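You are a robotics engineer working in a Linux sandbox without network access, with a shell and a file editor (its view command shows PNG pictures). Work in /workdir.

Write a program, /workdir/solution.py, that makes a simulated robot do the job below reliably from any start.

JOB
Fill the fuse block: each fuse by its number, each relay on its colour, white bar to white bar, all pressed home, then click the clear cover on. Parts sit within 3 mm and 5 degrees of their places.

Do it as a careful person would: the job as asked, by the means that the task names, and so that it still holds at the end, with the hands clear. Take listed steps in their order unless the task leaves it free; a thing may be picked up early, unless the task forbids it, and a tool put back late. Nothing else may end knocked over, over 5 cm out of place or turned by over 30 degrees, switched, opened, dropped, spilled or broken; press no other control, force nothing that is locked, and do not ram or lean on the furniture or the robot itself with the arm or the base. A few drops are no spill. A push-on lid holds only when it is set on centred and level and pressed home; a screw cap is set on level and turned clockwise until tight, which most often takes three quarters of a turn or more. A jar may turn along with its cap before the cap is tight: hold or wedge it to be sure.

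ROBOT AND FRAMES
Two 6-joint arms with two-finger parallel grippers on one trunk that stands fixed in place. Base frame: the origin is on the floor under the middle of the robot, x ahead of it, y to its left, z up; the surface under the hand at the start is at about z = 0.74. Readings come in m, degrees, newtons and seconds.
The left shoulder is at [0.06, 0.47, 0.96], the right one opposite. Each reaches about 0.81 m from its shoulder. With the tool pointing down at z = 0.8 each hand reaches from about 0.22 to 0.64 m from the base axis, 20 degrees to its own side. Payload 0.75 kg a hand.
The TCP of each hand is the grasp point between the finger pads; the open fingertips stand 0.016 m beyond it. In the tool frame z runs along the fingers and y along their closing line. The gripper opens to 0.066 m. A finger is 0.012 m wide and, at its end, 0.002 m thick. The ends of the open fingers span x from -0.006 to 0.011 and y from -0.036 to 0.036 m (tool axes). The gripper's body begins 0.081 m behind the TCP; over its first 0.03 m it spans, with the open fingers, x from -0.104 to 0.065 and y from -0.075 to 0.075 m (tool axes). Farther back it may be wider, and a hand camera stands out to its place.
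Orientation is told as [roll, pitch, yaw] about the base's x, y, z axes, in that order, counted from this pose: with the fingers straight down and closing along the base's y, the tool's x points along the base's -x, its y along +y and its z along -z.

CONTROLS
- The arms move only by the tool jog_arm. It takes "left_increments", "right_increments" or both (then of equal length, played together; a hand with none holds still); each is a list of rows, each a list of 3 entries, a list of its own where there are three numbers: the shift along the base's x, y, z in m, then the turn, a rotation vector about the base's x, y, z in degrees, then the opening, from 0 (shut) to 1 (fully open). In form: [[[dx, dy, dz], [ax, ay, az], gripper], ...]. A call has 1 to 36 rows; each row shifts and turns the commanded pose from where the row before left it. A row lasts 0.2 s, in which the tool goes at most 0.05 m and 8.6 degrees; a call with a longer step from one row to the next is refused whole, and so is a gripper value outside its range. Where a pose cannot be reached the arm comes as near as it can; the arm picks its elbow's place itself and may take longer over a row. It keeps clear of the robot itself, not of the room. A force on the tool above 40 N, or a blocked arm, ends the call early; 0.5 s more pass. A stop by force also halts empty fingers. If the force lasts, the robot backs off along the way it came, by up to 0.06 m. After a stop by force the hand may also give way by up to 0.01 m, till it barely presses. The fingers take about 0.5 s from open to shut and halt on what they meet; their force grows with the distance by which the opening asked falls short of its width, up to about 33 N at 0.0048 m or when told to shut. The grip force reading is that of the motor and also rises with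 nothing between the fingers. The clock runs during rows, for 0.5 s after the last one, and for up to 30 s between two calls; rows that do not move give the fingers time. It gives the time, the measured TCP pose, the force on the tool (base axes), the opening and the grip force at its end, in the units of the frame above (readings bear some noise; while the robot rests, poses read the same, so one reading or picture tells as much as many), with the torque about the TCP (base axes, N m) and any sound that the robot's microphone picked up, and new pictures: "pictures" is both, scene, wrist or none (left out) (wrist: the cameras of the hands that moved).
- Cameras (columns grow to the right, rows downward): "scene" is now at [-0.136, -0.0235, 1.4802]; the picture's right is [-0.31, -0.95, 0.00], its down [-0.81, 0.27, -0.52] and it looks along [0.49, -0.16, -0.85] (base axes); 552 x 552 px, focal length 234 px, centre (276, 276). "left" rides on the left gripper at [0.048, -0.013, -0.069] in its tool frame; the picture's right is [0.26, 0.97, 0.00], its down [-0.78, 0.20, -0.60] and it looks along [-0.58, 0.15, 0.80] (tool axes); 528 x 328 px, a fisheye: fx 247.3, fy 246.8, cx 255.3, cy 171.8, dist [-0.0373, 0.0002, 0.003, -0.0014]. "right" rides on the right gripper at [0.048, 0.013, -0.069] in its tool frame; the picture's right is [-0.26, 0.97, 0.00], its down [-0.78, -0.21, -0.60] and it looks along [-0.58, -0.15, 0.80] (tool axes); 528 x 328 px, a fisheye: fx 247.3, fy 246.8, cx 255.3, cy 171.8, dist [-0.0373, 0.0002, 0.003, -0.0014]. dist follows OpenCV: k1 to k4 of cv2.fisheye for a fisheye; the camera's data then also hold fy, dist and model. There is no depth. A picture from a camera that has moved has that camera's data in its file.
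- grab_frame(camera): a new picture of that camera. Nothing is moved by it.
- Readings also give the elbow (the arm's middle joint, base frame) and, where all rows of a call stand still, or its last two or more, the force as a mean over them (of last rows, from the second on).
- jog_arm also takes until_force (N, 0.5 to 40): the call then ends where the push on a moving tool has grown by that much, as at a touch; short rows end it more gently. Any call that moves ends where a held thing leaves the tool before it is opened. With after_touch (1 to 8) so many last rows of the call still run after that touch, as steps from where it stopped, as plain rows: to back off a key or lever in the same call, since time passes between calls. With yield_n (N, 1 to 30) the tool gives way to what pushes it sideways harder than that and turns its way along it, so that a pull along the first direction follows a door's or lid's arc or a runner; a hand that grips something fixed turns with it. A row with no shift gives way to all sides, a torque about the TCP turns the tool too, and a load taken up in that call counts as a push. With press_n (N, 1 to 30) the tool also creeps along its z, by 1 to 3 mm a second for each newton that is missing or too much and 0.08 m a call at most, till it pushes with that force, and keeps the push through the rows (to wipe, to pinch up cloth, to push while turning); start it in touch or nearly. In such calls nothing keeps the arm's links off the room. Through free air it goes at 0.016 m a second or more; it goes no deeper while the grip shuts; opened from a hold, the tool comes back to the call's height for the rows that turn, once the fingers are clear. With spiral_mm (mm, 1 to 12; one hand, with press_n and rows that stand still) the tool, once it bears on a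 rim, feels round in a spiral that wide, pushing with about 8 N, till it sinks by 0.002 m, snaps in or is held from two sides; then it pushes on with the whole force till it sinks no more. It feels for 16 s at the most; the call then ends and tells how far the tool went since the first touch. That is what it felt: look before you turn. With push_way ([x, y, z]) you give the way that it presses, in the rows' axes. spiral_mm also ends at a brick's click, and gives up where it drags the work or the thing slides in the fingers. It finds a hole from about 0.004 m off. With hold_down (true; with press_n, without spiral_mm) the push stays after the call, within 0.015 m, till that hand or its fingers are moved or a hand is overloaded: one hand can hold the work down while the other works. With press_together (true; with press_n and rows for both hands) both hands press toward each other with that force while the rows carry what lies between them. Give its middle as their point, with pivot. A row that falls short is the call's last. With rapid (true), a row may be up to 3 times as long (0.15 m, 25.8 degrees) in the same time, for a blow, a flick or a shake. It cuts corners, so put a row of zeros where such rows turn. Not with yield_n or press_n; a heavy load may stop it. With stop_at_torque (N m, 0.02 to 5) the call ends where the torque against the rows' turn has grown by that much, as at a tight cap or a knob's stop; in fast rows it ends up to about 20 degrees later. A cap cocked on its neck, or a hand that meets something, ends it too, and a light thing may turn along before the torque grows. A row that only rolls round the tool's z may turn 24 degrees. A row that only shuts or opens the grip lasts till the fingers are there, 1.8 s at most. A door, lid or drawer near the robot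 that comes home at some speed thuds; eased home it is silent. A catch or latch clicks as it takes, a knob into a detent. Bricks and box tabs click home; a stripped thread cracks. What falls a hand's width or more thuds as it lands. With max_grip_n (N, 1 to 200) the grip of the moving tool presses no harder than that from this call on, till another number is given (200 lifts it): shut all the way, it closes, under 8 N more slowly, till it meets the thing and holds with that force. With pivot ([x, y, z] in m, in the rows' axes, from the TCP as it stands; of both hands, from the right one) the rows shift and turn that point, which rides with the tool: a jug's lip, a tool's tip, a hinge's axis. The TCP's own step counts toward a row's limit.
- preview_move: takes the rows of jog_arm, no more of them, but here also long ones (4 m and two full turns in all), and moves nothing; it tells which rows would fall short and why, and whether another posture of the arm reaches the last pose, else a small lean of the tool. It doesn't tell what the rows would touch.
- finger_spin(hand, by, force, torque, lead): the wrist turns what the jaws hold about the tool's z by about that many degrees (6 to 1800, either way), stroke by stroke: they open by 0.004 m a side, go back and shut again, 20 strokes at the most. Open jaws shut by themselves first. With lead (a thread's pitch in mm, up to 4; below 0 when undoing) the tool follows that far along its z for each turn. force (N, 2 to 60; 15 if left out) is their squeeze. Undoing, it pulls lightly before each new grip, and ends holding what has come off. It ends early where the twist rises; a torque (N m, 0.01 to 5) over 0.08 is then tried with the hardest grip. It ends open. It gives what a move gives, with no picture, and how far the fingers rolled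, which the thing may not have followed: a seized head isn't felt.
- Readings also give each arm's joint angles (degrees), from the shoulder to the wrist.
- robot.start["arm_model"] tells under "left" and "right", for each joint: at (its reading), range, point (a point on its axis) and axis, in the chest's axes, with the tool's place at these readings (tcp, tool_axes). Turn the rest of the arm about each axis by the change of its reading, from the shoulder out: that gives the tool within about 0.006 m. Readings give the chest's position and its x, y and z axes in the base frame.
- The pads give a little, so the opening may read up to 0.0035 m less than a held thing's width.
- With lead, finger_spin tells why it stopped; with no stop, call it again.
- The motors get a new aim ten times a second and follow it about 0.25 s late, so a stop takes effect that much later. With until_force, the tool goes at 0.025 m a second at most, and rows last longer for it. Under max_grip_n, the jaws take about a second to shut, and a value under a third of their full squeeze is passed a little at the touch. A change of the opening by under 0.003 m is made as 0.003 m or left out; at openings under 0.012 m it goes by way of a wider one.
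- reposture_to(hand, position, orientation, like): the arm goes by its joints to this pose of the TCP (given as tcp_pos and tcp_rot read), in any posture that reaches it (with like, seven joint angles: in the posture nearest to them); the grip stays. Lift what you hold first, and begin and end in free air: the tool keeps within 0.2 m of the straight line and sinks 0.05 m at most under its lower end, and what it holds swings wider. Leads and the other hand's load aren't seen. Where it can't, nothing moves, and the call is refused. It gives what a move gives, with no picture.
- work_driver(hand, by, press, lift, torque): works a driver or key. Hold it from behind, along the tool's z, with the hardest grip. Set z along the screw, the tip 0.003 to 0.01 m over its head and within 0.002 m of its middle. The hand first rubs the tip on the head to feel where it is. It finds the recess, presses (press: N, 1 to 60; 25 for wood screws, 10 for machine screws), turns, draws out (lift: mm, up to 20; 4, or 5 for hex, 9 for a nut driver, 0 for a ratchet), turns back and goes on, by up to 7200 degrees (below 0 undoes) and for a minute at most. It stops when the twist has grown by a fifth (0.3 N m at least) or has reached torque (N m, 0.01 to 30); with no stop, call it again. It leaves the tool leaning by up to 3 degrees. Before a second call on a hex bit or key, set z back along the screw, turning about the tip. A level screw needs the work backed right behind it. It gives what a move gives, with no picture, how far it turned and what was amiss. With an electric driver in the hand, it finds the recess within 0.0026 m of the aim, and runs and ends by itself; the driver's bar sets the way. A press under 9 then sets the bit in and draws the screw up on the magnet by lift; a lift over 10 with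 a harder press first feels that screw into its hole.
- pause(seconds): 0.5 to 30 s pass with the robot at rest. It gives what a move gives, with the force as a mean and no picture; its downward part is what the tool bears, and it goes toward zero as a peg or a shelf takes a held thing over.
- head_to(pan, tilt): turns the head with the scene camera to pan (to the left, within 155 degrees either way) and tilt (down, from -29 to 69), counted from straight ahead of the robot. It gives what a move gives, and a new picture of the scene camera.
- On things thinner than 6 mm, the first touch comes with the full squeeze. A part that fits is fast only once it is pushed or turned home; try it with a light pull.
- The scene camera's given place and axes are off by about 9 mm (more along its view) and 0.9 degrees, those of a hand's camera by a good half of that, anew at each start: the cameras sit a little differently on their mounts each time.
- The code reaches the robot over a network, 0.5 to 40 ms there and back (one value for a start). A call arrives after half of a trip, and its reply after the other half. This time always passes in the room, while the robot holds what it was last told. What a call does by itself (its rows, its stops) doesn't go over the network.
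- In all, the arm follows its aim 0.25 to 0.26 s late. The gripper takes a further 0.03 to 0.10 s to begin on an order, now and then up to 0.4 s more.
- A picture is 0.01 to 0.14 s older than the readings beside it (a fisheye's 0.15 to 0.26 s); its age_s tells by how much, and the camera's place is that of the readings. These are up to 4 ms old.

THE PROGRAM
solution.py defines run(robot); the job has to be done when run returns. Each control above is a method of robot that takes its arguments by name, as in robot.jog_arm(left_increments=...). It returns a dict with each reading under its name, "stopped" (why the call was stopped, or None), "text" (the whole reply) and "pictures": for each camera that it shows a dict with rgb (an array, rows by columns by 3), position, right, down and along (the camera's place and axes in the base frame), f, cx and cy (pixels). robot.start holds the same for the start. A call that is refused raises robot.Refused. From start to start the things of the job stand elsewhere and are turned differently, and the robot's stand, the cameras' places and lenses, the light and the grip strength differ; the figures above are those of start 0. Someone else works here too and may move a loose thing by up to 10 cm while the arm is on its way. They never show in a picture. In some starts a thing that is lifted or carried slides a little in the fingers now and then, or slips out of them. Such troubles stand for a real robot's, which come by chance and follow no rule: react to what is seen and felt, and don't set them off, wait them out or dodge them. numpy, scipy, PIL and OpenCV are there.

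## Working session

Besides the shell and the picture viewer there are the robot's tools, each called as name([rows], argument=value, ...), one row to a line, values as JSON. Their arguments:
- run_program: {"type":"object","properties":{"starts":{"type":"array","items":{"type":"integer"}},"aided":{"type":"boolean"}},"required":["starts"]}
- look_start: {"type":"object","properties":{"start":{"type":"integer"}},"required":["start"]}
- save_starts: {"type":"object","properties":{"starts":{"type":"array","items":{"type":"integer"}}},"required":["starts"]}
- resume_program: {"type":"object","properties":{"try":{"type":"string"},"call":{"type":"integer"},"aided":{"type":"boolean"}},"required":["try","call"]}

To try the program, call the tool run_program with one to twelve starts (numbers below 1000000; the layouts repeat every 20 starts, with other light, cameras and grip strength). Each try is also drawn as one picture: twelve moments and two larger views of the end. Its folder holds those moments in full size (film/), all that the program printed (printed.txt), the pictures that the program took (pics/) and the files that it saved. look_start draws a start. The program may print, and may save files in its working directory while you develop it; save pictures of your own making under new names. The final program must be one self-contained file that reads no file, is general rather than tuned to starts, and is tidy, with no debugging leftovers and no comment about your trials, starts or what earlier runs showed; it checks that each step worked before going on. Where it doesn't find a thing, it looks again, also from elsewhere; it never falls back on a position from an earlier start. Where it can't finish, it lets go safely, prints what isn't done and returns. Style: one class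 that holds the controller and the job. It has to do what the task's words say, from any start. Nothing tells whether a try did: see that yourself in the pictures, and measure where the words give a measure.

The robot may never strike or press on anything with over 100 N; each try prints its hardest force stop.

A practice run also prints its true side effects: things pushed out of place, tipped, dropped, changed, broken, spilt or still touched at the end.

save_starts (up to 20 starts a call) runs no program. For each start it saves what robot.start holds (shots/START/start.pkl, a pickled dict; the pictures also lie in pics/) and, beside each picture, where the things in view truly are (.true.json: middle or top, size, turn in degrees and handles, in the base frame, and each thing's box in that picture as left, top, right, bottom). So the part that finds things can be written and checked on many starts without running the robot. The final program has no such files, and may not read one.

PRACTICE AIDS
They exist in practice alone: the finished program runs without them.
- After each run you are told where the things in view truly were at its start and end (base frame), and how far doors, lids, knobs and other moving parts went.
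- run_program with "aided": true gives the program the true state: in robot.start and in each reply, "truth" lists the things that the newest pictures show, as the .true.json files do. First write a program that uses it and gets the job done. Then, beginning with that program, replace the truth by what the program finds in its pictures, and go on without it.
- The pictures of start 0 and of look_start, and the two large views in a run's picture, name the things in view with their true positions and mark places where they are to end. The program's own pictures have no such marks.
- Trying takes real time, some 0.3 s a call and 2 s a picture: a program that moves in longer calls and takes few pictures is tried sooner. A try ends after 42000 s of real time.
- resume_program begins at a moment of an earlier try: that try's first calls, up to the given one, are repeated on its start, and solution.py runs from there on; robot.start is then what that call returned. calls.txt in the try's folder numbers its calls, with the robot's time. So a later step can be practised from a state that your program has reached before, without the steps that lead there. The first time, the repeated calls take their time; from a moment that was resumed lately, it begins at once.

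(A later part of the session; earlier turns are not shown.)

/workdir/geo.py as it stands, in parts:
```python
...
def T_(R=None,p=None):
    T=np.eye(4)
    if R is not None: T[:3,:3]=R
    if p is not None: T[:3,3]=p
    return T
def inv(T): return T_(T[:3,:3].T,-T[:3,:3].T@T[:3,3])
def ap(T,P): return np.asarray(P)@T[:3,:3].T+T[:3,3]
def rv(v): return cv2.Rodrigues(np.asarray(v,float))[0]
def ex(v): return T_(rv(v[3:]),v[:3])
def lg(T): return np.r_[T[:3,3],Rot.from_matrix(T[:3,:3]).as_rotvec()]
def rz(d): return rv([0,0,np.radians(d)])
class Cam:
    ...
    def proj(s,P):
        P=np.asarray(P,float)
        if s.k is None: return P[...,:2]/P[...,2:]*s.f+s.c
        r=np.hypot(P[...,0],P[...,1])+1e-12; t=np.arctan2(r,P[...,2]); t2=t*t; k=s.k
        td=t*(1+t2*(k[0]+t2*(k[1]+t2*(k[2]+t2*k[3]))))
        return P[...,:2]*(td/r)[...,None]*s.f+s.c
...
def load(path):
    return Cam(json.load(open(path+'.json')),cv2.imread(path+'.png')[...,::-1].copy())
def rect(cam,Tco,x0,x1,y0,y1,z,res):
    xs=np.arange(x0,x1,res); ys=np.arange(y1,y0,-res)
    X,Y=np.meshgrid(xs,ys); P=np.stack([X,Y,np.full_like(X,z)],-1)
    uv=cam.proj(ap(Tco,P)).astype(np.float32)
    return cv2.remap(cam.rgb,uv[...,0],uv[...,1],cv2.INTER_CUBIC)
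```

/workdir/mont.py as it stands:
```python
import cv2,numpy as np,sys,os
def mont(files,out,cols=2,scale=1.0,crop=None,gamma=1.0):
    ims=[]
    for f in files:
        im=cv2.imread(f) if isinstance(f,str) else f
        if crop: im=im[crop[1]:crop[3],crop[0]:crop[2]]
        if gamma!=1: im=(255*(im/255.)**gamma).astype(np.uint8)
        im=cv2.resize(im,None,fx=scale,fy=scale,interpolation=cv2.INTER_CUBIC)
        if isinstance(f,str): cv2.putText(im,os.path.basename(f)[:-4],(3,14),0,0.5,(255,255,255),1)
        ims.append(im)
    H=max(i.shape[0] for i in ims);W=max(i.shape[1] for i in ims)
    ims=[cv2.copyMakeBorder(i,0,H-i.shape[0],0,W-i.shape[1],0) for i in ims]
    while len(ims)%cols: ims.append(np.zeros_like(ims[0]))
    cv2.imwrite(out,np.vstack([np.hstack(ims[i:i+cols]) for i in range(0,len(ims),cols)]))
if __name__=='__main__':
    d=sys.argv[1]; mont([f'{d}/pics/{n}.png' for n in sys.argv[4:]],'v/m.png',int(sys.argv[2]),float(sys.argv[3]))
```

View /workdir/v/m.png

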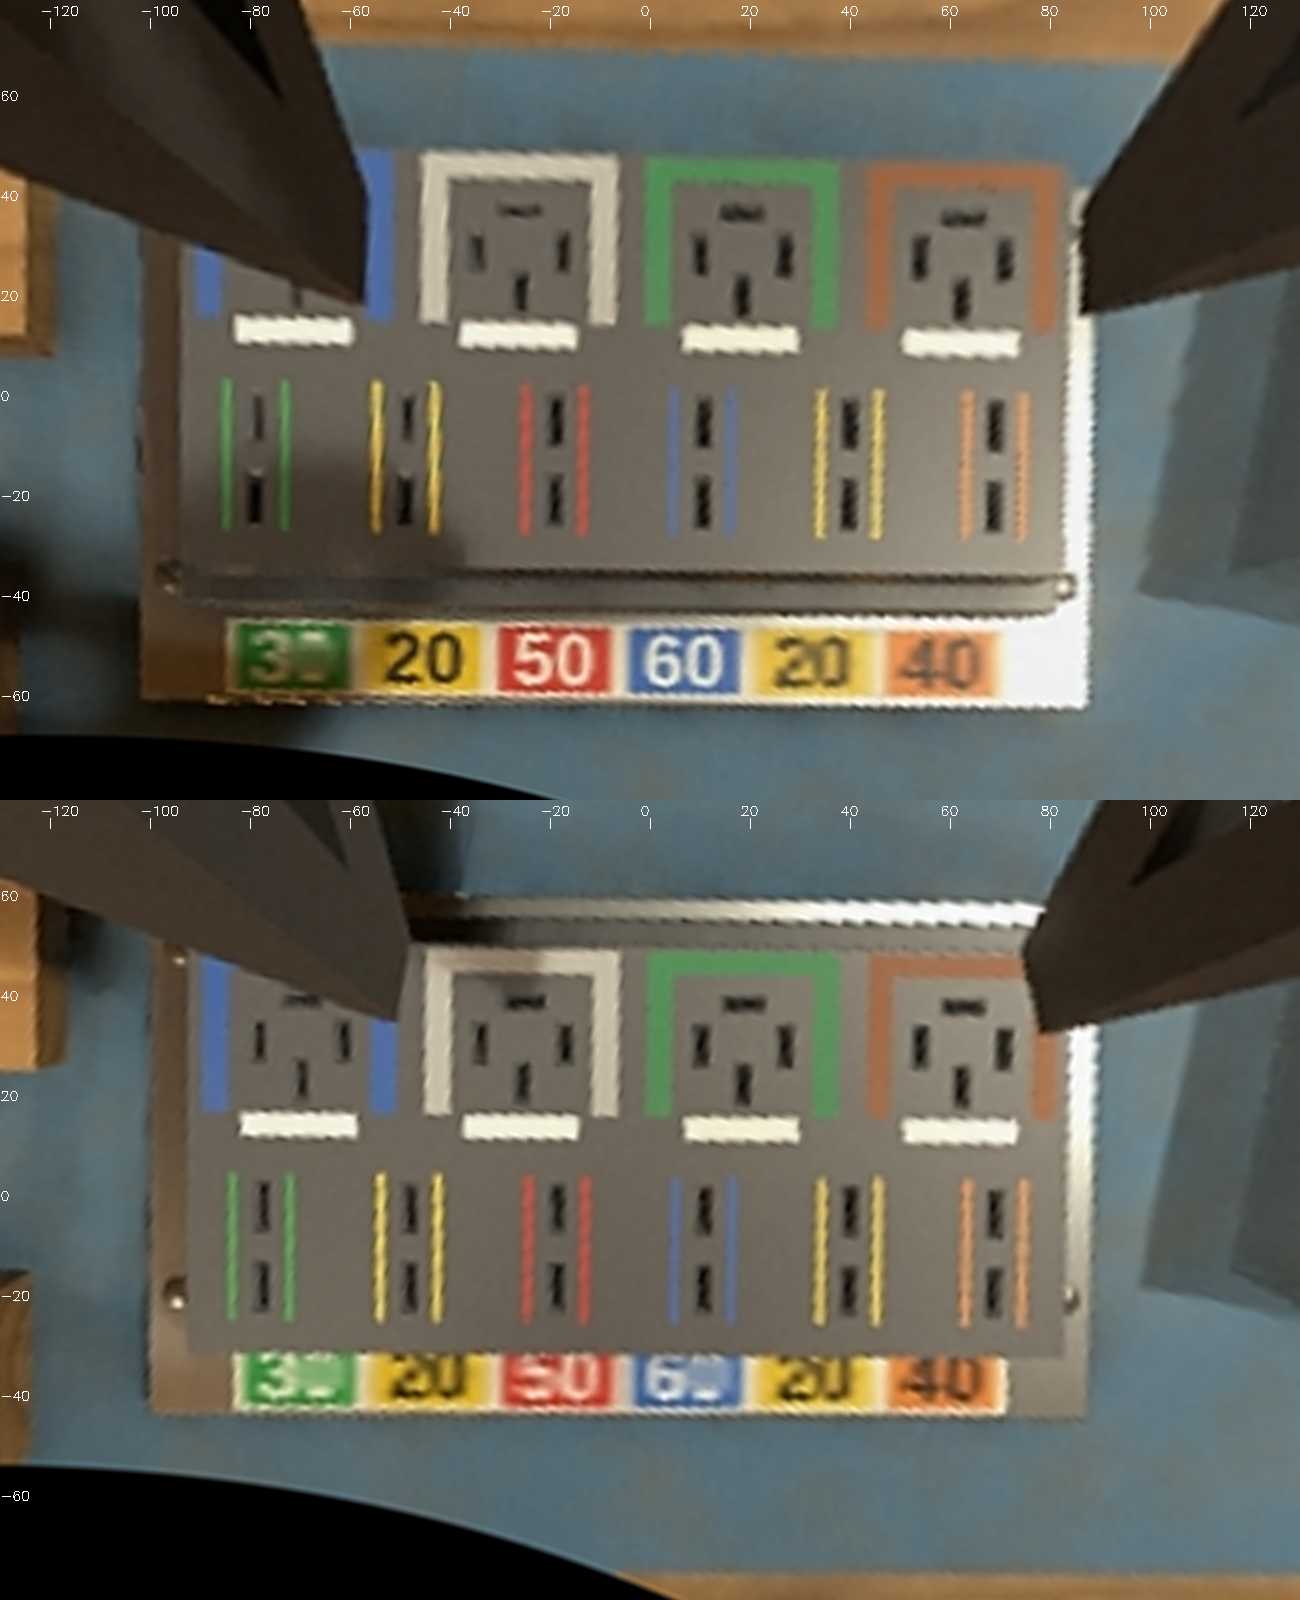

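```bash
cd /workdir; cat > solution.py <<'E'
import numpy as np, os, sys, time, pickle
from scipy.spatial.transform import Rotation as Rot
R0=np.diag([-1.,1,-1])
def rot(rpy): return Rot.from_euler('xyz',rpy,degrees=True).as_matrix()@R0
class C:
    def __init__(s,robot):
        s.r=robot; s.last=robot.start; s.log=[]
        s.cmd={h:s.pose(h) for h in('left','right')}
    def pose(s,h): return np.array(s.last[h+'_tcp_pos']),rot(s.last[h+'_tcp_rot'])
    def go(s,h,p,rpy,g=1,pics='none',still=1,n=None):
        p0,Ra=s.cmd[h]; d=np.array(p)-p0; rv=np.degrees(Rot.from_matrix(rot(rpy)@Ra.T).as_rotvec())
        n=n or int(max(1,np.ceil(np.linalg.norm(d)/0.03),np.ceil(np.linalg.norm(rv)/7)))
        rows=[[list(d/n),list(rv/n),g]]*n+[[[0,0,0],[0,0,0],g]]*still
        kw={h+'_increments':rows}
        if pics!='none': kw['pictures']=pics
        s.last=s.r.jog_arm(**kw); s.cmd[h]=(np.array(p,float),rot(rpy))
        if s.last['stopped']: print(s.last['stopped'])
        s.log.append((h,np.array(p),rpy,s.last))
        return s.last
def run(robot):
    c=C(robot); rng=np.random.default_rng(0)
    b=[t for t in robot.start['truth'] if t['name']=='fuse block'][0]
    B=np.array(b['centre'])+[0,0,0.017]
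    c.go('left',[0.3,0.3,0.95],[0,0,0])
    for yaw in [0,0,0,0,0,0,30,60,90,90,90,130,170,130,90,45,0,0,0,-45,-90,-90,-90,-45,0,0]:
        for k in range(2):
            rpy=[rng.uniform(-15,15),rng.uniform(-10,35),yaw]
            if k==0: rpy[:2]=0,0
            p=B+[rng.uniform(-.03,.03),rng.uniform(-.05,.05),rng.uniform(0.05,0.11)]
            c.go('right',p,rpy,pics='wrist',still=2)
    c.go('right',B+[0,0,0.08],[0,0,0])
    for g in np.linspace(1,0,9): c.go('right',B+[0.08,0,0.12],[0,0,0],g=float(g),pics='wrist',still=4)
    pickle.dump((robot.start,c.log),open('log.pkl','wb'))
E
```

```text
(no output)
```

run_program(starts=[1,5,10], aided=true)

```text
start 1: the program ran to its end; ended at 115 s after 63 calls; force stops 0; side effects: none; picture: runs/005_start1/film.png
truly, at the start (base frame, m): fuse block middle [0.285, -0.193, 0.769], turned -89.0 degrees; blue cube relay middle [0.323, 0.065, 0.772], turned -89.0 degrees; grey cube relay middle [0.325, -0.035, 0.772], turned -89.0 degrees; green cube relay middle [0.348, 0.177, 0.759], turned 120.0 degrees; brown cube relay middle [0.324, 0.015, 0.772], turned -179.0 degrees; thirty amp fuse middle [0.209, 0.175, 0.744], turned 93.0 degrees; twenty amp fuse middle [0.23, 0.025, 0.771], turned -89.0 degrees; fifty amp fuse middle [0.23, -0.006, 0.771], turned -89.0 degrees; sixty amp fuse middle [0.348, 0.265, 0.744], turned 17.0 degrees; twenty amp fuse middle [0.231, -0.037, 0.771], turned -89.0 degrees; forty amp fuse middle [0.23, 0.056, 0.771], turned -89.0 degrees; clear fuse cover middle [0.285, -0.43, 0.784], turned -89.0 degrees; multimeter knob middle [0.491, -0.3, 0.776], turned to 0.0 degrees (shut 0.0, open 120.0); sponge middle [0.465, 0.04, 0.756]; lithium cell middle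 [0.452, -0.2, 0.749], turned -78.0 degrees; multimeter middle [0.505, -0.305, 0.754], turned -90.0 degrees
truly, at the end (base frame, m): fuse block middle [0.285, -0.193, 0.769], turned -89.0 degrees; blue cube relay middle [0.323, 0.065, 0.772], turned -89.0 degrees; grey cube relay middle [0.325, -0.035, 0.772], turned -89.0 degrees; green cube relay middle [0.348, 0.177, 0.759], turned 120.0 degrees; brown cube relay middle [0.324, 0.015, 0.772], turned -179.0 degrees; thirty amp fuse middle [0.209, 0.175, 0.744], turned 93.0 degrees; twenty amp fuse middle [0.23, 0.025, 0.771], turned -89.0 degrees; fifty amp fuse middle [0.23, -0.006, 0.771], turned -89.0 degrees; sixty amp fuse middle [0.348, 0.265, 0.744], turned 17.0 degrees; twenty amp fuse middle [0.231, -0.037, 0.771], turned -89.0 degrees; forty amp fuse middle [0.23, 0.056, 0.771], turned -89.0 degrees; clear fuse cover middle [0.285, -0.43, 0.784], turned -89.0 degrees; blue work board middle [0.281, -0.193, 0.753], turned -89.0 degrees; lithium cell middle [0.452, -0.2, 0.749], turned -78.0 degrees; lithium cell middle [0.505, -0.168, 0.749], turned 8.0 degrees; multimeter knob middle [0.491, -0.3, 0.776], turned to 0.0 degrees (shut 0.0, open 120.0)
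truly, parts that move: multimeter knob turns from 0 (shut) to 120 (open) degrees: 0 at the start, 0 to 0 on the way, 0 at the end

start 5: the program ran to its end; ended at 115 s after 63 calls; force stops 0; side effects: none; picture: runs/005_start5/film.png
truly, at the start (base frame, m): fuse block middle [0.349, -0.31, 0.769], turned -90.0 degrees; blue cube relay middle [0.411, 0.043, 0.763], turned 90.0 degrees; grey cube relay middle [0.461, -0.166, 0.754], turned 115.0 degrees; green cube relay middle [0.437, 0.085, 0.754], turned -53.0 degrees; brown cube relay middle [0.391, -0.102, 0.772], turned -180.0 degrees; thirty amp fuse middle [0.296, -0.029, 0.771], turned -90.0 degrees; twenty amp fuse middle [0.296, -0.091, 0.771], turned -90.0 degrees; fifty amp fuse middle [0.297, -0.122, 0.771], turned -90.0 degrees; sixty amp fuse middle [0.317, 0.078, 0.744], turned 137.0 degrees; twenty amp fuse middle [0.297, -0.153, 0.771], turned -90.0 degrees; forty amp fuse middle [0.296, -0.06, 0.771], turned -90.0 degrees; clear fuse cover middle [0.346, -0.547, 0.784], turned -90.0 degrees; sponge middle [0.515, -0.06, 0.756]; blue work board middle [0.345, -0.31, 0.753], turned -90.0 degrees; multimeter knob middle [0.541, -0.4, 0.776], turned to 0.0 degrees (shut 0.0, open 120.0); spliced wire with shrink sleeve middle [0.522, -0.175, 0.743], turned -76.0 degrees
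truly, at the end (base frame, m): fuse block middle [0.349, -0.31, 0.769], turned -90.0 degrees; blue cube relay middle [0.411, 0.043, 0.763], turned 90.0 degrees; grey cube relay middle [0.461, -0.166, 0.754], turned 115.0 degrees; green cube relay middle [0.437, 0.085, 0.754], turned -53.0 degrees; brown cube relay middle [0.391, -0.102, 0.772], turned -180.0 degrees; thirty amp fuse middle [0.296, -0.029, 0.771], turned -90.0 degrees; twenty amp fuse middle [0.296, -0.091, 0.771], turned -90.0 degrees; fifty amp fuse middle [0.297, -0.122, 0.771], turned -90.0 degrees; sixty amp fuse middle [0.317, 0.078, 0.744], turned 137.0 degrees; twenty amp fuse middle [0.297, -0.153, 0.771], turned -90.0 degrees; forty amp fuse middle [0.296, -0.06, 0.771], turned -90.0 degrees; clear fuse cover middle [0.346, -0.547, 0.784], turned -90.0 degrees; lithium cell middle [0.502, -0.3, 0.749], turned -78.0 degrees; blue work board middle [0.345, -0.31, 0.753], turned -90.0 degrees; multimeter knob middle [0.541, -0.4, 0.776], turned to 0.0 degrees (shut 0.0, open 120.0); lithium cell middle [0.555, -0.268, 0.749], turned 8.0 degrees
truly, parts that move: multimeter knob turns from 0 (shut) to 120 (open) degrees: 0 at the start, 0 to 0 on the way, 0 at the end

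start 10: the program ran to its end; ended at 114 s after 63 calls; force stops 0; side effects: none; picture: runs/005_start10/film.png
truly, at the start (base frame, m): fuse block middle [0.352, -0.14, 0.769], turned -90.0 degrees; blue cube relay middle [0.442, 0.168, 0.766], turned 25.0 degrees; grey cube relay middle [0.394, 0.018, 0.772], turned -90.0 degrees; green cube relay middle [0.386, 0.248, 0.754], turned 22.0 degrees; brown cube relay middle [0.435, 0.05, 0.766], turned 15.0 degrees; thirty amp fuse middle [0.3, 0.141, 0.771], turned -90.0 degrees; twenty amp fuse middle [0.3, 0.079, 0.771], turned -90.0 degrees; fifty amp fuse middle [0.3, 0.048, 0.771], turned -90.0 degrees; sixty amp fuse middle [0.268, 0.269, 0.744], turned -79.0 degrees; twenty amp fuse middle [0.3, 0.017, 0.771], turned -90.0 degrees; forty amp fuse middle [0.3, 0.11, 0.771], turned -90.0 degrees; clear fuse cover middle [0.348, -0.377, 0.784], turned -90.0 degrees; blue work board middle [0.348, -0.14, 0.753], turned -90.0 degrees; lithium cell middle [0.502, -0.15, 0.749], turned -78.0 degrees; spliced wire with shrink sleeve middle [0.522, -0.025, 0.743], turned -76.0 degrees; lithium cell middle [0.555, -0.118, 0.749], turned 8.0 degrees
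truly, at the end (base frame, m): fuse block middle [0.352, -0.14, 0.769], turned -90.0 degrees; blue cube relay middle [0.442, 0.168, 0.766], turned 25.0 degrees; grey cube relay middle [0.394, 0.018, 0.772], turned -90.0 degrees; green cube relay middle [0.386, 0.248, 0.754], turned 22.0 degrees; brown cube relay middle [0.435, 0.05, 0.766], turned 15.0 degrees; thirty amp fuse middle [0.3, 0.141, 0.771], turned -90.0 degrees; twenty amp fuse middle [0.3, 0.079, 0.771], turned -90.0 degrees; fifty amp fuse middle [0.3, 0.048, 0.771], turned -90.0 degrees; sixty amp fuse middle [0.268, 0.269, 0.744], turned -79.0 degrees; twenty amp fuse middle [0.3, 0.017, 0.771], turned -90.0 degrees; forty amp fuse middle [0.3, 0.11, 0.771], turned -90.0 degrees; clear fuse cover middle [0.348, -0.377, 0.784], turned -90.0 degrees; lithium cell middle [0.502, -0.15, 0.749], turned -78.0 degrees; blue work board middle [0.348, -0.14, 0.753], turned -90.0 degrees; multimeter knob middle [0.541, -0.25, 0.776], turned to 0.0 degrees (shut 0.0, open 120.0); lithium cell middle [0.555, -0.118, 0.749], turned 8.0 degrees
truly, parts that move: multimeter knob turns from 0 (shut) to 120 (open) degrees: 0 at the start, 0 to 0 on the way, 0 at the end
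```

```bash
cd /workdir; ls -la --time-style=full-iso runs/005_start*/log.pkl runs/005_start*/solution.py; cat > blk.py <<'E'
from geo import *
import pickle
COL=dict(grey0=(105,103,100),green=(60,150,70),yellow=(225,190,50),red=(205,65,60),blue=(65,105,195),orange=(235,135,65),white=(235,235,220),lgrey=(190,185,178),brown=(165,100,62),slot=(25,23,22))
PAR=dict(fy=-19.,sdx=6.,sw=2.,sl=30.,sly=8.,slL=10.,slW=3.,ry=22.,fo=19.5,fi=14.5,bw=12.,by=-17.,bh=5.,p1=8.4,p2=8.5,p2y=0.,p3=-8.,pL=8.5,pW=3.,rp=45.,ftop=19.5,fbot=-14.5,fiy=14.5)
def rects(p):
    R=[]
    for i,c in enumerate(['green','yellow','red','blue','yellow','orange']):
        x=-75+30*i
        for s in(-1,1):
            R.append((x+s*p['sdx'],p['fy'],p['sw'],p['sl'],c,'lrtb'))
            R.append((x,p['fy']+s*p['sly'],p['slW'],p['slL'],'slot','lrtb'))
    for i,c in enumerate(['blue','lgrey','green','brown']):
        x=p['rp']*(i-1.5); y=p['ry']
        for s in(-1,1):
            R.append((x+s*(p['fo']+p['fi'])/2,y+(p['fbot']+p['fiy'])/2,p['fo']-p['fi'],p['fiy']-p['fbot'],c,'lrb'))
            R.append((x+s*p['p2'],y+p['p2y'],p['pW'],p['pL'],'slot','lrtb'))
        R.append((x,y+(p['ftop']+p['fiy'])/2,2*p['fi'],p['ftop']-p['fiy'],c,'b'))
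        R.append((x,y+p['by'],2*p['bw'],p['bh'],'white','lrtb'))
        R.append((x,y+p['p1'],p['pL'],p['pW'],'slot','lrtb'))
        R.append((x,y+p['p3'],p['pW'],p['pL'],'slot','lrtb'))
    return R
R_INIT=rects(PAR)
def edges(p):
    P=[];N=[];Cc=[];K=[]
    for (x,y,w,h,c,sides),r0 in zip(rects(p),R_INIT):
        dc=np.log(np.array(COL[c])+15.)-np.log(np.array(COL['grey0'])+15.)
        for sd in sides:
            n={'l':(-1,0),'r':(1,0),'t':(0,1),'b':(0,-1)}[sd]
            L0=r0[3] if n[0] else r0[2]; L=h if n[0] else w
            m=max(1,int(L0/3.5))
            for t in (np.arange(m)+.5)/m-.5:
                P.append((x+n[0]*w/2+abs(n[1])*t*L,y+n[1]*h/2+abs(n[0])*t*L,0)); N.append((*n,0)); Cc.append(dc); K.append(c)
    return np.array(P)/1000,np.array(N,float),np.array(Cc),np.array(K)
def logim(rgb): return np.log(rgb.astype(np.float32)+15)
def search(cam,L,T,P,N,Cc,rad):
    Q=ap(T,P); uv=cam.proj(Q); tan=np.cross(N,[0,0,1.])
    t=cam.proj(ap(T,P+tan*1e-4))-uv; t/=np.linalg.norm(t,axis=1,keepdims=True)
    n=np.c_[-t[:,1],t[:,0]]; n*=np.sign(((cam.proj(ap(T,P+N*1e-4))-uv)*n).sum(1))[:,None]
    s=np.arange(-rad-1,rad+1.01,.5); prof=0
    for o in(-1,0,1):
        m=(uv[:,None]+n[:,None]*s[None,:,None]+t[:,None]*o).astype(np.float32)
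        prof=prof+cv2.remap(L,m[...,0],m[...,1],cv2.INTER_LINEAR)/3
    g=prof[:,:-2]-prof[:,2:]; s=s[1:-1]
    u=Cc/np.linalg.norm(Cc,axis=1,keepdims=True)
    a=(g*u[:,None]).sum(2); b=np.linalg.norm(g-a[...,None]*u[:,None],axis=2); sc=a-0.7*b
    i=np.clip(sc.argmax(1),1,len(s)-2); r=np.arange(len(P))
    y0,y1,y2=a[r,i-1],a[r,i],a[r,i+1]; den=y0-2*y1+y2
    d=s[i]+0.5*np.clip(0.5*(y0-y2)/np.minimum(den,-1e-6),-1,1)
    H,W=L.shape[:2]
    ok=(sc[r,i]>0.12*np.linalg.norm(Cc,axis=1))&(uv[:,0]>3)&(uv[:,0]<W-4)&(uv[:,1]>3)&(uv[:,1]<H-4)&(Q[:,2]>0)
    return uv+n*d[:,None],n,ok
def refine(cam,T,E,rads=(6,4,3,2,2),mask=None):
    L=logim(cam.rgb); P,N,Cc,K=E
    for rad in rads:
        m,n,ok=search(cam,L,T,P,N,Cc,rad)
        if mask is not None: ok&=mask[np.clip(m[:,1].astype(int),0,327),np.clip(m[:,0].astype(int),0,527)]==0
        for it in range(3):
            f=lambda v:((cam.proj(ap(T@ex(v),P[ok]))-m[ok])*n[ok]).sum(1)
            r=f(np.zeros(6)); J=np.array([(f(e*1e-6)-r)/1e-6 for e in np.eye(6)]).T
            w=1/(1+(r/(rad/4))**2)
            T=T@ex(-np.linalg.solve(J.T@(J*w[:,None])+1e-3*np.eye(6),J.T@(w*r)))
    return T,(m,n,ok&True,r)
def template(res=0.001):
    im=np.zeros((84*4,180*4,3),np.uint8); im[:]=COL['grey0']
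    for x,y,w,h,c,_ in R_INIT: cv2.rectangle(im,(int((x-w/2+90)*4),int((42-y-h/2)*4)),(int((x+w/2+90)*4)-1,int((42-y+h/2)*4)-1),COL[c],-1)
    return cv2.resize(im,(180,84),interpolation=cv2.INTER_AREA)
def feat(rgb):
    L=cv2.GaussianBlur(logim(rgb),(0,0),1.2); L=L-cv2.GaussianBlur(L,(0,0),5); m=L.mean(2,keepdims=True)
    return np.clip((L-m)*2+m*0.5,-.5,.5)
TF=feat(template())
def acquire(cam,T0):
    best=None
    for dz in(-0.008,0,0.008):
      for a in(-4,-2,0,2,4):
        T=T0@T_(rz(a),[0,0,dz])
        F=feat(rect(cam,T,-0.12,0.12,-0.072,0.072,0,0.001)); r=cv2.matchTemplate(F,TF,cv2.TM_CCORR)
        _,v,_,l=cv2.minMaxLoc(r)
        if best is None or v>best[0]: best=(v,T@T_(None,[(l[0]-30.5)/1000,(30.5-l[1])/1000,0]))
    return best[1]
if __name__=='__main__':
    from multiprocessing import Pool
    E=edges(PAR); obs=[]
    for run in ['005_start1','005_start5','005_start10']:
        st,log=pickle.load(open(f'runs/{run}/log.pkl','rb'))
        b=[t for t in st['truth'] if t['name']=='fuse block'][0]; B=T_(rz(b['yaw']),np.array(b['centre'])+[0,0,0.017])@T_(None,[0,0.007,0])
        for k,(h,p,rpy,r) in enumerate(log[:53]):
            if h!='right': continue
            cam=Cam(r['pictures']['right']); T=acquire(cam,inv(cam.T)@B); T,(m,n,ok,res)=refine(cam,T,E)
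            good=(np.abs(res)<0.7).sum(); d=lg(inv(B)@cam.T@T)
            if run=='005_start1': print(k,np.round(rpy),good,ok.sum(),'%.2f'%np.median(np.abs(res)),np.round(d[:3]*1000,1),np.round(np.degrees(d[3:]),1))
            obs.append((run,k,cam,T,good,r,B))
    pickle.dump(obs,open('obs.pkl','wb'))
E
python3 blk.py
```

```text
-rw-r--r-- 1 agent agent 33971476 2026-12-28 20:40:57.167240418 +0000 runs/005_start1/log.pkl
-rw-r--r-- 1 agent agent     1766 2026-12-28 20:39:16.706800359 +0000 runs/005_start1/solution.py
-rw-r--r-- 1 agent agent 33971574 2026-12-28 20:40:53.863240316 +0000 runs/005_start10/log.pkl
-rw-r--r-- 1 agent agent     1766 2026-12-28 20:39:17.032524047 +0000 runs/005_start10/solution.py
-rw-r--r-- 1 agent agent 33972215 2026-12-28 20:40:53.771240313 +0000 runs/005_start5/log.pkl
-rw-r--r-- 1 agent agent     1766 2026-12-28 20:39:16.277975847 +0000 runs/005_start5/solution.py
1 [0 0 0] 328 428 0.37 [18.7 -1.6 -2.7] [-2.9 -1.5 -2.2]
2 [12. 17.  0.] 291 383 0.33 [10.1 -3.4  3.5] [-3.9 -0.2 -1.2]
3 [0 0 0] 384 499 0.33 [15.  -1.5  0.8] [-3.6 -1.3 -2.2]
4 [-10.  29.   0.] 225 298 0.36 [10.7 -0.   6.5] [-3.2 -0.6 -1.5]
5 [0 0 0] 356 445 0.32 [17.8 -1.4  1.1] [-3.3 -1.7 -2.2]
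6 [-3. 35.  0.] 270 354 0.35 [ 9.6 -0.1  9.1] [-3.6 -0.2 -1. ]
7 [0 0 0] 298 385 0.35 [20.4 -0.9 -0.2] [-3.  -1.8 -2.3]
8 [-6. 12.  0.] 325 400 0.27 [15.  -1.4  5. ] [-3.3 -1.4 -1.8]
9 [0 0 0] 312 422 0.36 [17.5 -0.  -0.2] [-3.2 -1.6 -2.4]
10 [12.  0.  0.] 378 495 0.31 [13.3 -2.4 -1.4] [-3.7 -0.8 -1.9]
11 [0 0 0] 388 508 0.34 [15.7  0.3  0.3] [-3.2 -1.5 -2.6]
12 [-10.  10.   0.] 318 411 0.42 [14.3  0.5  3.6] [-3.1 -1.3 -2.2]
13 [ 0  0 30] 369 470 0.35 [19.7  2.  -1.4] [-2.7 -1.9 -2.3]
14 [ 5. -1. 30.] 347 464 0.41 [13.7  2.4  1. ] [-3.1 -1.1 -2.2]
15 [ 0  0 60] 343 444 0.28 [16.8  2.5  0.6] [-2.6 -1.6 -2.1]
16 [-2. 18. 60.] 332 401 0.26 [14.4  2.2  4.9] [-2.7 -1.5 -1.8]
17 [ 0  0 90] 237 346 0.43 [13.9  3.3  0.4] [-2.7 -1.3 -2.1]
18 [ 7. 22. 90.] 351 465 0.37 [10.9  2.1  2.4] [-2.6 -1.1 -2.1]
19 [ 0  0 90] 241 339 0.33 [15.8  1.7 -0.7] [-2.8 -1.5 -2. ]
20 [14. -3. 90.] 216 303 0.38 [8.1 0.9 3.7] [-2.3 -0.8 -1.5]
21 [ 0  0 90] 206 275 0.37 [12.7  3.6  0.3] [-2.1 -0.7 -2.2]
22 [ 1. 10. 90.] 348 467 0.34 [11.   2.6  0.8] [-2.5 -0.8 -2.2]
23 [  0   0 130] 337 457 0.36 [ 7.5  1.2 -0.3] [-3.   0.  -2.2]
24 [  0.  32. 130.] 281 361 0.34 [19.2  7.   2.5] [-1.1 -2.3 -3.1]
25 [  0   0 170] 318 424 0.36 [7.5 0.2 1.8] [-3.2 -0.7 -2.2]
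26 [ -8.  30. 170.] 348 459 0.34 [20.3 12.7 -2.5] [-0.9 -1.9 -3.5]
27 [  0   0 130] 290 398 0.44 [9.4 2.3 0.9] [-2.5 -1.  -2.2]
28 [ -3.  27. 130.] 306 386 0.28 [16.5  4.3  1.7] [-1.8 -2.1 -3. ]
29 [ 0  0 90] 343 476 0.45 [10.8  3.8  0.6] [-3.1 -0.6 -2.2]
30 [12. -8. 90.] 284 402 0.41 [6.4 1.3 2.3] [-2.6 -0.1 -1.6]
31 [ 0  0 45] 365 469 0.35 [18.9  3.2 -0.7] [-2.7 -1.9 -2.3]
32 [ 6. 32. 45.] 314 396 0.31 [12.6  3.8  4.9] [-2.9 -1.  -1.5]
33 [0 0 0] 343 403 0.27 [19.4 -2.4  1.5] [-2.9 -1.8 -2.1]
34 [-6.  2.  0.] 350 423 0.27 [17.6 -1.8  3.1] [-2.9 -1.8 -2. ]
35 [0 0 0] 333 443 0.37 [18.2 -2.2 -1.7] [-3.4 -1.6 -2.2]
36 [ 9. 20.  0.] 297 372 0.26 [11.  -2.5  5.4] [-3.6 -0.5 -1.1]
37 [0 0 0] 286 380 0.40 [20.4 -1.7 -1.1] [-3.  -1.9 -2.2]
38 [-10.   8.   0.] 341 427 0.31 [15.5 -1.9  4.3] [-3.2 -1.3 -2. ]
39 [  0   0 -45] 263 333 0.24 [16.4 -5.1 -0.7] [-3.8 -1.2 -2.1]
40 [  2. -10. -45.] 290 343 0.20 [20.1 -4.   1. ] [-3.  -2.1 -2.6]
41 [  0   0 -90] 220 295 0.31 [12.8 -5.4  0.4] [-3.7 -0.7 -2.3]
42 [  3.  33. -90.] 289 383 0.32 [ 5.7 -5.  -1.7] [-3.6  0.2 -1.1]
43 [  0   0 -90] 236 318 0.34 [16.6 -3.  -0.9] [-3.2 -1.7 -2.4]
44 [ -3.  29. -90.] 304 398 0.32 [ 7.3 -5.9  0.8] [-3.8 -0.1 -1.2]
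45 [  0   0 -90] 191 242 0.34 [14.8 -6.5 -2.2] [-3.4 -0.9 -2.1]
46 [  4.  12. -90.] 317 396 0.30 [16.1 -3.7 -3.3] [-3.4 -1.5 -2.2]
47 [  0   0 -45] 341 406 0.23 [17.8 -2.6  0.6] [-3.4 -1.8 -2.3]
48 [  2.  -1. -45.] 333 390 0.26 [16.7 -6.1  0.2] [-3.5 -1.5 -2.2]
49 [0 0 0] 356 452 0.36 [17.2 -2.8  0.8] [-3.2 -1.6 -2.1]
50 [ 3. 19.  0.] 328 442 0.35 [ 9.2 -2.5  5.2] [-3.  -0.4 -1.5]
51 [0 0 0] 369 448 0.27 [15.5 -0.3  1.8] [-2.8 -1.3 -2. ]
52 [-2. 29.  0.] 328 395 0.33 [12.5 -1.6  4.5] [-3.5 -0.8 -1.2]
```

```bash
cd /workdir; cat > fitblk.py <<'E'
from blk import *
obs=pickle.load(open('obs.pkl','rb'))
p=dict(PAR); keys=[k for k in p if k!='fy']
Ts=[o[3] for o in obs]
for it in range(4):
    E=edges(p); dP=[]
    for k in keys:
        q=dict(p); q[k]+=0.01; dP.append((edges(q)[0]-E[0])/0.01)
    A=np.zeros((len(keys),)*2); bb=np.zeros(len(keys)); allr=[]
    for i,o in enumerate(obs):
        cam=o[2]; T,(m,n,ok,res)=refine(cam,Ts[i],E,(2,2)); Ts[i]=T
        if np.linalg.norm(T[:3,3])>0.19: continue
        f=lambda T,P:((cam.proj(ap(T,P[ok]))-m[ok])*n[ok]).sum(1)
        r=f(T,E[0]); J=np.array([(f(T@ex(e*1e-6),E[0])-r)/1e-6 for e in np.eye(6)]).T
        G=np.array([(f(T,E[0]+d*0.01)-r)/0.01 for d in dP]).T
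        w=np.sqrt(1/(1+(r/0.5)**2)); J*=w[:,None];G*=w[:,None]; allr.append(r); r=r*w
        Pm=np.linalg.pinv(J); G=G-J@(Pm@G); r=r-J@(Pm@r); A+=G.T@G; bb+=G.T@r
    d=-np.linalg.solve(A+1e-3*np.eye(len(keys)),bb)
    for k,x in zip(keys,d): p[k]+=x
    print(len(allr),np.median(np.abs(np.concatenate(allr))),{k:round(float(v),2) for k,v in p.items()})
pickle.dump([o[:3]+(T,)+o[4:] for o,T in zip(obs,Ts)],open('obs2.pkl','wb'))
E
python3 fitblk.py | tail -1
cat > kin.py <<'E'
from geo import *
import pickle
from scipy.optimize import least_squares
R0=np.diag([-1.,1,-1])
def rot(rpy): return Rot.from_euler('xyz',rpy,degrees=True).as_matrix()@R0
st=pickle.load(open('shots/0/start.pkl','rb'))
class Arm:
    def __init__(s,st,h):
        m=st['arm_model'][h]; i=[0,1,3,4,5,6]; s.i=i
        s.at=np.radians(m['at'])[i]; s.pt=np.array(m['point'])[i]; s.ax=np.array(m['axis'])[i]; s.ax/=np.linalg.norm(s.ax,axis=1,keepdims=True)
        s.C=T_(np.array(st['chest axes']).T,st['chest position']); s.T0=T_(np.array(m['tool_axes']).T,m['tcp'])
    def fk(s,q,frames=False):
        T=s.C; F=[]
        for a,p,d in zip(s.ax,s.pt,q-s.at):
            F.append((ap(T,p),T[:3,:3]@a)); R=rv(a*d); T=T@T_(R,p-R@p)
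        return (T@s.T0,F) if frames else T@s.T0
if __name__=='__main__':
  for h in('left','right'):
    A=Arm(st,h); T,F=A.fk(np.zeros(6),True); print(h,np.round(T,4))
    for f in F: print(np.round(f[0],4),np.round(f[1],3))
  st,log=pickle.load(open('runs/005_start1/log.pkl','rb')); A=Arm(st,'right')
  e=[]
  for h,p,rpy,r in log[1:53]:
    q=np.radians(r['right_joint angles'])[A.i]; T=A.fk(q); M=T_(rot(r['right_tcp_rot']),r['right_tcp_pos'])
    e.append(np.r_[lg(inv(T)@M),lg(inv(M)@Cam(r['pictures']['right']).T)]*np.array([1000]*3+[57.3]*3+[1000]*3+[57.3]*3))
  print(np.round(np.mean(e,0),2),np.round(np.std(e,0),2))
  for s in range(6):
    st=pickle.load(open(f'shots/{s}/start.pkl','rb'))
    for h in('left','right'):
        c=Cam(st['pictures'][h]); X=inv(T_(rot(st[h+'_tcp_rot']),st[h+'_tcp_pos']))@c.T; print(s,h,np.round(X[:3,3]*1000,1),np.round(X[:3,2],3),np.round(X[:3,0],3),c.f,c.c,c.k)
E
python3 kin.py
```

```text
144 0.23683746312714732 {'fy': -19.0, 'sdx': 5.8, 'sw': 2.36, 'sl': 30.22, 'sly': 8.12, 'slL': 9.65, 'slW': 2.35, 'ry': 22.68, 'fo': 19.66, 'fi': 14.37, 'bw': 11.81, 'by': -16.72, 'bh': 5.0, 'p1': 8.33, 'p2': 8.6, 'p2y': 0.14, 'p3': -7.89, 'pL': 8.07, 'pW': 2.2, 'rp': 45.03, 'ftop': 19.5, 'fbot': -14.36, 'fiy': 14.63}
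left [[ 1.0000e+00  9.0000e-04 -7.0000e-04  1.1980e-01]
 [-9.0000e-04  1.0000e+00  0.0000e+00  4.7000e-01]
 [ 7.0000e-04 -0.0000e+00  1.0000e+00  1.7598e+00]
 [ 0.0000e+00  0.0000e+00  0.0000e+00  1.0000e+00]]
[0.0604 0.47   0.9119] [ 0.  0. -1.]
[0.0604 0.47   0.96  ] [0. 1. 0.]
[0.1199 0.47   1.26  ] [0. 1. 0.]
[0.12 0.47 1.46] [-0.  0. -1.]
[0.12 0.47 1.56] [ 0.  1. -0.]
[0.1199 0.47   1.6647] [-0. -0. -1.]
right [[ 1.0000e+00 -5.0000e-04 -8.0000e-04  1.1980e-01]
 [ 5.0000e-04  1.0000e+00 -0.0000e+00 -4.7010e-01]
 [ 8.0000e-04  0.0000e+00  1.0000e+00  1.7598e+00]
 [ 0.0000e+00  0.0000e+00  0.0000e+00  1.0000e+00]]
[ 0.0602 -0.47    0.912 ] [0. 0. 1.]
[ 0.0602 -0.47    0.96  ] [0. 1. 0.]
[ 0.1198 -0.47    1.26  ] [0. 1. 0.]
[ 0.1198 -0.47    1.46  ] [ 0. -0.  1.]
[ 0.1198 -0.4701  1.56  ] [0. 1. 0.]
[ 0.1199 -0.4701  1.6648] [-0. -0.  1.]
[-6.0000e-02  3.0000e-02 -3.0000e-02  0.0000e+00 -1.0000e-02  1.0000e-02
  4.7510e+01  1.2480e+01 -6.9000e+01 -2.5660e+01 -3.3350e+01  1.0082e+02] [0.27 0.21 0.29 0.06 0.05 0.05 0.35 0.32 0.2  0.04 0.04 0.03]
0 left [ 48.7 -13.  -69.3] [-0.577  0.151  0.803] [0.255 0.967 0.001] [247.3 246.8] [255.3 171.8] [-0.0373  0.0002  0.003  -0.0014]
0 right [ 47.9  12.2 -69. ] [-0.577 -0.154  0.802] [-0.257  0.966  0.   ] [247.3 246.8] [255.3 171.8] [-0.0373  0.0002  0.003  -0.0014]
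1 left [ 48.  -13.6 -69.4] [-0.576  0.152  0.803] [ 0.256  0.967 -0.   ] [247.3 246.8] [255.3 171.8] [-0.0373  0.0002  0.003  -0.0014]
1 right [ 47.3  12.4 -68.8] [-0.576 -0.154  0.803] [-0.257  0.966  0.001] [247.3 246.8] [255.3 171.8] [-0.0373  0.0002  0.003  -0.0014]
2 left [ 46.8 -12.2 -69.5] [-0.576  0.152  0.803] [0.256 0.967 0.001] [247.3 246.8] [255.3 171.8] [-0.0373  0.0002  0.003  -0.0014]
2 right [ 48.2  13.1 -68.9] [-0.577 -0.153  0.802] [-0.256  0.967  0.   ] [247.3 246.8] [255.3 171.8] [-0.0373  0.0002  0.003  -0.0014]
3 left [ 47.7 -12.  -69.6] [-0.577  0.152  0.802] [0.257 0.967 0.001] [247.3 246.8] [255.3 171.8] [-0.0373  0.0002  0.003  -0.0014]
3 right [ 48.2  13.5 -68.8] [-0.577 -0.153  0.802] [-0.255  0.967  0.001] [247.3 246.8] [255.3 171.8] [-0.0373  0.0002  0.003  -0.0014]
4 left [ 47.2 -12.1 -69.4] [-0.577  0.153  0.803] [ 0.255  0.967 -0.001] [247.3 246.8] [255.3 171.8] [-0.0373  0.0002  0.003  -0.0014]
4 right [ 48.   13.3 -68.9] [-0.576 -0.152  0.803] [-0.257  0.966 -0.001] [247.3 246.8] [255.3 171.8] [-0.0373  0.0002  0.003  -0.0014]
5 left [ 48.6 -12.4 -69.5] [-0.577  0.151  0.803] [ 0.254  0.967 -0.   ] [247.3 246.8] [255.3 171.8] [-0.0373  0.0002  0.003  -0.0014]
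5 right [ 47.8  12.  -68.8] [-0.576 -0.153  0.803] [-0.257  0.966 -0.001] [247.3 246.8] [255.3 171.8] [-0.0373  0.0002  0.003  -0.0014]
```

```bash
cd /workdir; cat > fitarm.py <<'E'
from kin import *
np.set_printoptions(precision=2,suppress=True,linewidth=150)
obs=pickle.load(open('obs2.pkl','rb'))
PT=np.array([[0,0,0],[0,0,0],[.0595,0,.3],[.0595,0,.5],[.0595,0,.6],[.0595,0,.7]])
def fk(q,h='right',fr=False):
    sg=1 if h=='right' else -1
    AX=np.array([[0,0,sg],[0,1,0],[0,1,0],[0,0,sg],[0,1,0],[0,0,sg]],float)
    T=T_(None,[0.0603,-sg*0.47,0.96]); F=[]
    for a,p,d in zip(AX,PT,q):
        F.append((ap(T,p),T[:3,:3]@a)); R=rv(a*d); T=T@T_(R,p-R@p)
    T=T@T_(None,[.0595,0,.7998])
    return (T,F) if fr else T
def ik(T,q,h='right'):
    q=q.copy()
    for _ in range(6):
        A,F=fk(q,h,True); e=np.r_[T[:3,3]-A[:3,3],Rot.from_matrix(T[:3,:3]@A[:3,:3].T).as_rotvec()]
        J=np.array([np.r_[np.cross(a,A[:3,3]-p),a] for p,a in F]).T; q+=np.linalg.solve(J,e)
    return q
def grav(q,h='right'):
    T,F=fk(q,h,True); pts=[(F[1][0]+F[2][0])/2,F[3][0],ap(T,[-0.01,0,-0.13])]; m=[0.8,0.75,0.9]; first=[1,2,5]
    return np.array([sum(np.cross(c-p,[0,0,-9.81*mm])@a for c,mm,f in zip(pts,m,first) if f>=j) for j,(p,a) in enumerate(F)])
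XN=T_(np.array([[-0.2565,0.9666,0],[-0.776,-0.206,-0.597],[-0.5765,-0.153,0.8027]]).T,[0.0477,0.0128,-0.069]); u,_,v=np.linalg.svd(XN[:3,:3]); XN[:3,:3]=u@v
S=np.array([1000]*3+[57.3]*3)
if __name__=='__main__':
 for run in ['005_start1','005_start5','005_start10']:
    O=[o for o in obs if o[0]==run]; B0=O[0][6]; st,log=pickle.load(open(f'runs/{run}/log.pkl','rb'))
    Qj=[np.radians(o[5]['right_joint angles'])[[0,1,3,4,5,6]] for o in O]
    Xn=[lg(inv(XN)@inv(fk(q))@o[2].T)*S for q,o in zip(Qj,O)]; print('cam vs joints',np.mean(Xn,0),np.std(Xn,0))
    Xm=XN@ex(np.mean(Xn,0)/S)
    Qc=[ik(o[2].T@inv(Xm),q) for q,o in zip(Qj,O)]
    Qt=[ik(T_(rot(o[5]['right_tcp_rot']),o[5]['right_tcp_pos']),q) for q,o in zip(Qj,O)]
    Qcmd=[ik(T_(rot(log[o[1]][2]),log[o[1]][1]),q) for q,o in zip(Qj,O)]
    for name,Q in(('joint',Qj),('cam',Qc),('tcp',Qt)):
      G=np.array([grav(q) for q in Q]); sg=np.tanh((np.array(Qcmd)-np.array(Q))/0.003); sg=np.sign(np.diff(np.array([Q[0]]+Q),axis=0))
      for useg,useb in((0,0),(1,0),(1,1)):
        def res(x,full=False):
            B=B0@T_(rv([0,0,x[20]]),[x[18],x[19],0]); r=[]
            for q,g,s,o in zip(Q,G,sg,O):
                C=fk(q+x[:6]+useg*x[6:12]*g+useb*x[21:27]*s)@Xm@ex(x[12:18]); r.append(lg(inv(B)@C@o[3])*S*[1,1,1,3,3,3])
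            return np.array(r) if full else np.r_[np.ravel(r),x*10]
        f=least_squares(res,np.zeros(27),loss='soft_l1'); x=f.x; r=res(x,True)/[1,1,1,3,3,3]
        if name!='cam' and not useb: continue
        print(run,name,useg,useb,'rms',r.std(0))
        if useb and name=='cam': print('   off',np.degrees(x[:6]),'comp',np.degrees(x[6:12]),'bl',np.degrees(x[21:27]),'\n   X',x[12:18]*S,'B',x[18:21]*S[[0,1,3]],'G',G.mean(0),G.std(0))
E
python3 fitarm.py
```

```text
cam vs joints [-0.18  0.12  0.07 -0.04 -0.01  0.04] [0.23 0.28 0.26 0.05 0.05 0.04]
005_start1 joint 1 1 rms [0.43 0.43 0.4  0.25 0.19 0.08]
005_start1 cam 0 0 rms [0.48 0.33 0.42 0.24 0.19 0.08]
005_start1 cam 1 0 rms [0.39 0.38 0.38 0.24 0.19 0.08]
005_start1 cam 1 1 rms [0.37 0.36 0.36 0.24 0.19 0.07]
   off [ 0.67  0.68 -1.35 -2.14 -2.49  0.09] comp [-0.   -0.05  0.15  0.3  -0.32 -1.87] bl [ 0.03  0.01 -0.02 -0.02 -0.04 -0.02] 
   X [ 2.84 -1.41  0.58  0.15  0.33  0.34] B [ 2.44 13.04 -0.43] G [ 0.    5.9   3.35  0.   -0.02  0.  ] [0.   0.83 0.17 0.09 0.09 0.01]
005_start1 tcp 1 1 rms [0.36 0.35 0.35 0.24 0.2  0.08]
cam vs joints [-0.34 -0.3   0.1  -0.05 -0.04  0.13] [0.56 0.46 0.36 0.05 0.06 0.05]
005_start5 joint 1 1 rms [0.25 0.35 0.36 0.3  0.21 0.09]
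005_start5 cam 0 0 rms [0.19 0.19 0.26 0.32 0.2  0.08]
005_start5 cam 1 0 rms [0.16 0.2  0.27 0.3  0.2  0.08]
005_start5 cam 1 1 rms [0.16 0.2  0.27 0.3  0.2  0.07]
   off [ 0.63  0.22 -0.16 -3.91 -1.44 -1.43] comp [-0.    0.    0.01 -0.09 -0.37 -2.2 ] bl [-0.    0.01  0.   -0.02  0.02  0.  ] 
   X [ 2.01  2.88 -3.47  0.09  0.75 -1.2 ] B [ 6.32  6.77 -0.46] G [ 0.    5.46  3.26 -0.   -0.02  0.  ] [0.   0.79 0.18 0.08 0.1  0.01]
005_start5 tcp 1 1 rms [0.15 0.18 0.32 0.3  0.2  0.08]
cam vs joints [-0.39 -0.15  0.07 -0.07  0.05 -0.01] [0.5  0.4  0.35 0.05 0.05 0.05]
005_start10 joint 1 1 rms [0.3  0.31 0.39 0.22 0.2  0.07]
005_start10 cam 0 0 rms [0.18 0.21 0.31 0.24 0.2  0.06]
005_start10 cam 1 0 rms [0.19 0.2  0.31 0.22 0.2  0.06]
005_start10 cam 1 1 rms [0.18 0.2  0.31 0.22 0.19 0.06]
   off [ 0.17  0.31 -0.03 -0.96 -0.34  0.57] comp [ 0.   -0.01 -0.01 -0.61 -0.67 -2.25] bl [-0.01 -0.01 -0.01 -0.03 -0.01 -0.01] 
   X [ 1.99  3.34 -9.98 -0.34 -0.2   0.55] B [ 1.67  1.43 -0.11] G [ 0.    7.43  3.65 -0.   -0.02  0.  ] [0.   0.81 0.16 0.09 0.09 0.01]
005_start10 tcp 1 1 rms [0.21 0.2  0.31 0.22 0.2  0.06]
```

```bash
cd /workdir; python3 -c "
import pickle,cv2,numpy as np
from mont import mont
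ims=[]
for run in ['005_start1','005_start10']:
    st,log=pickle.load(open(f'runs/{run}/log.pkl','rb'))
    print([l[3]['right_grip_width'] for l in log[-9:]])
    for k in (-9,-6,-3,-1): ims.append(log[k][3]['pictures']['right']['rgb'][...,::-1].copy())
mont([ims[i] for i in (0,4,1,5,2,6)],'v/m.png',2,1.5,gamma=0.55)
"
```

```text
[0.0659, 0.058, 0.05, 0.0409, 0.033, 0.025, 0.017, 0.008, 0.0]
[0.0661, 0.0581, 0.05, 0.0409, 0.0329, 0.0248, 0.0171, 0.008, 0.0]
```

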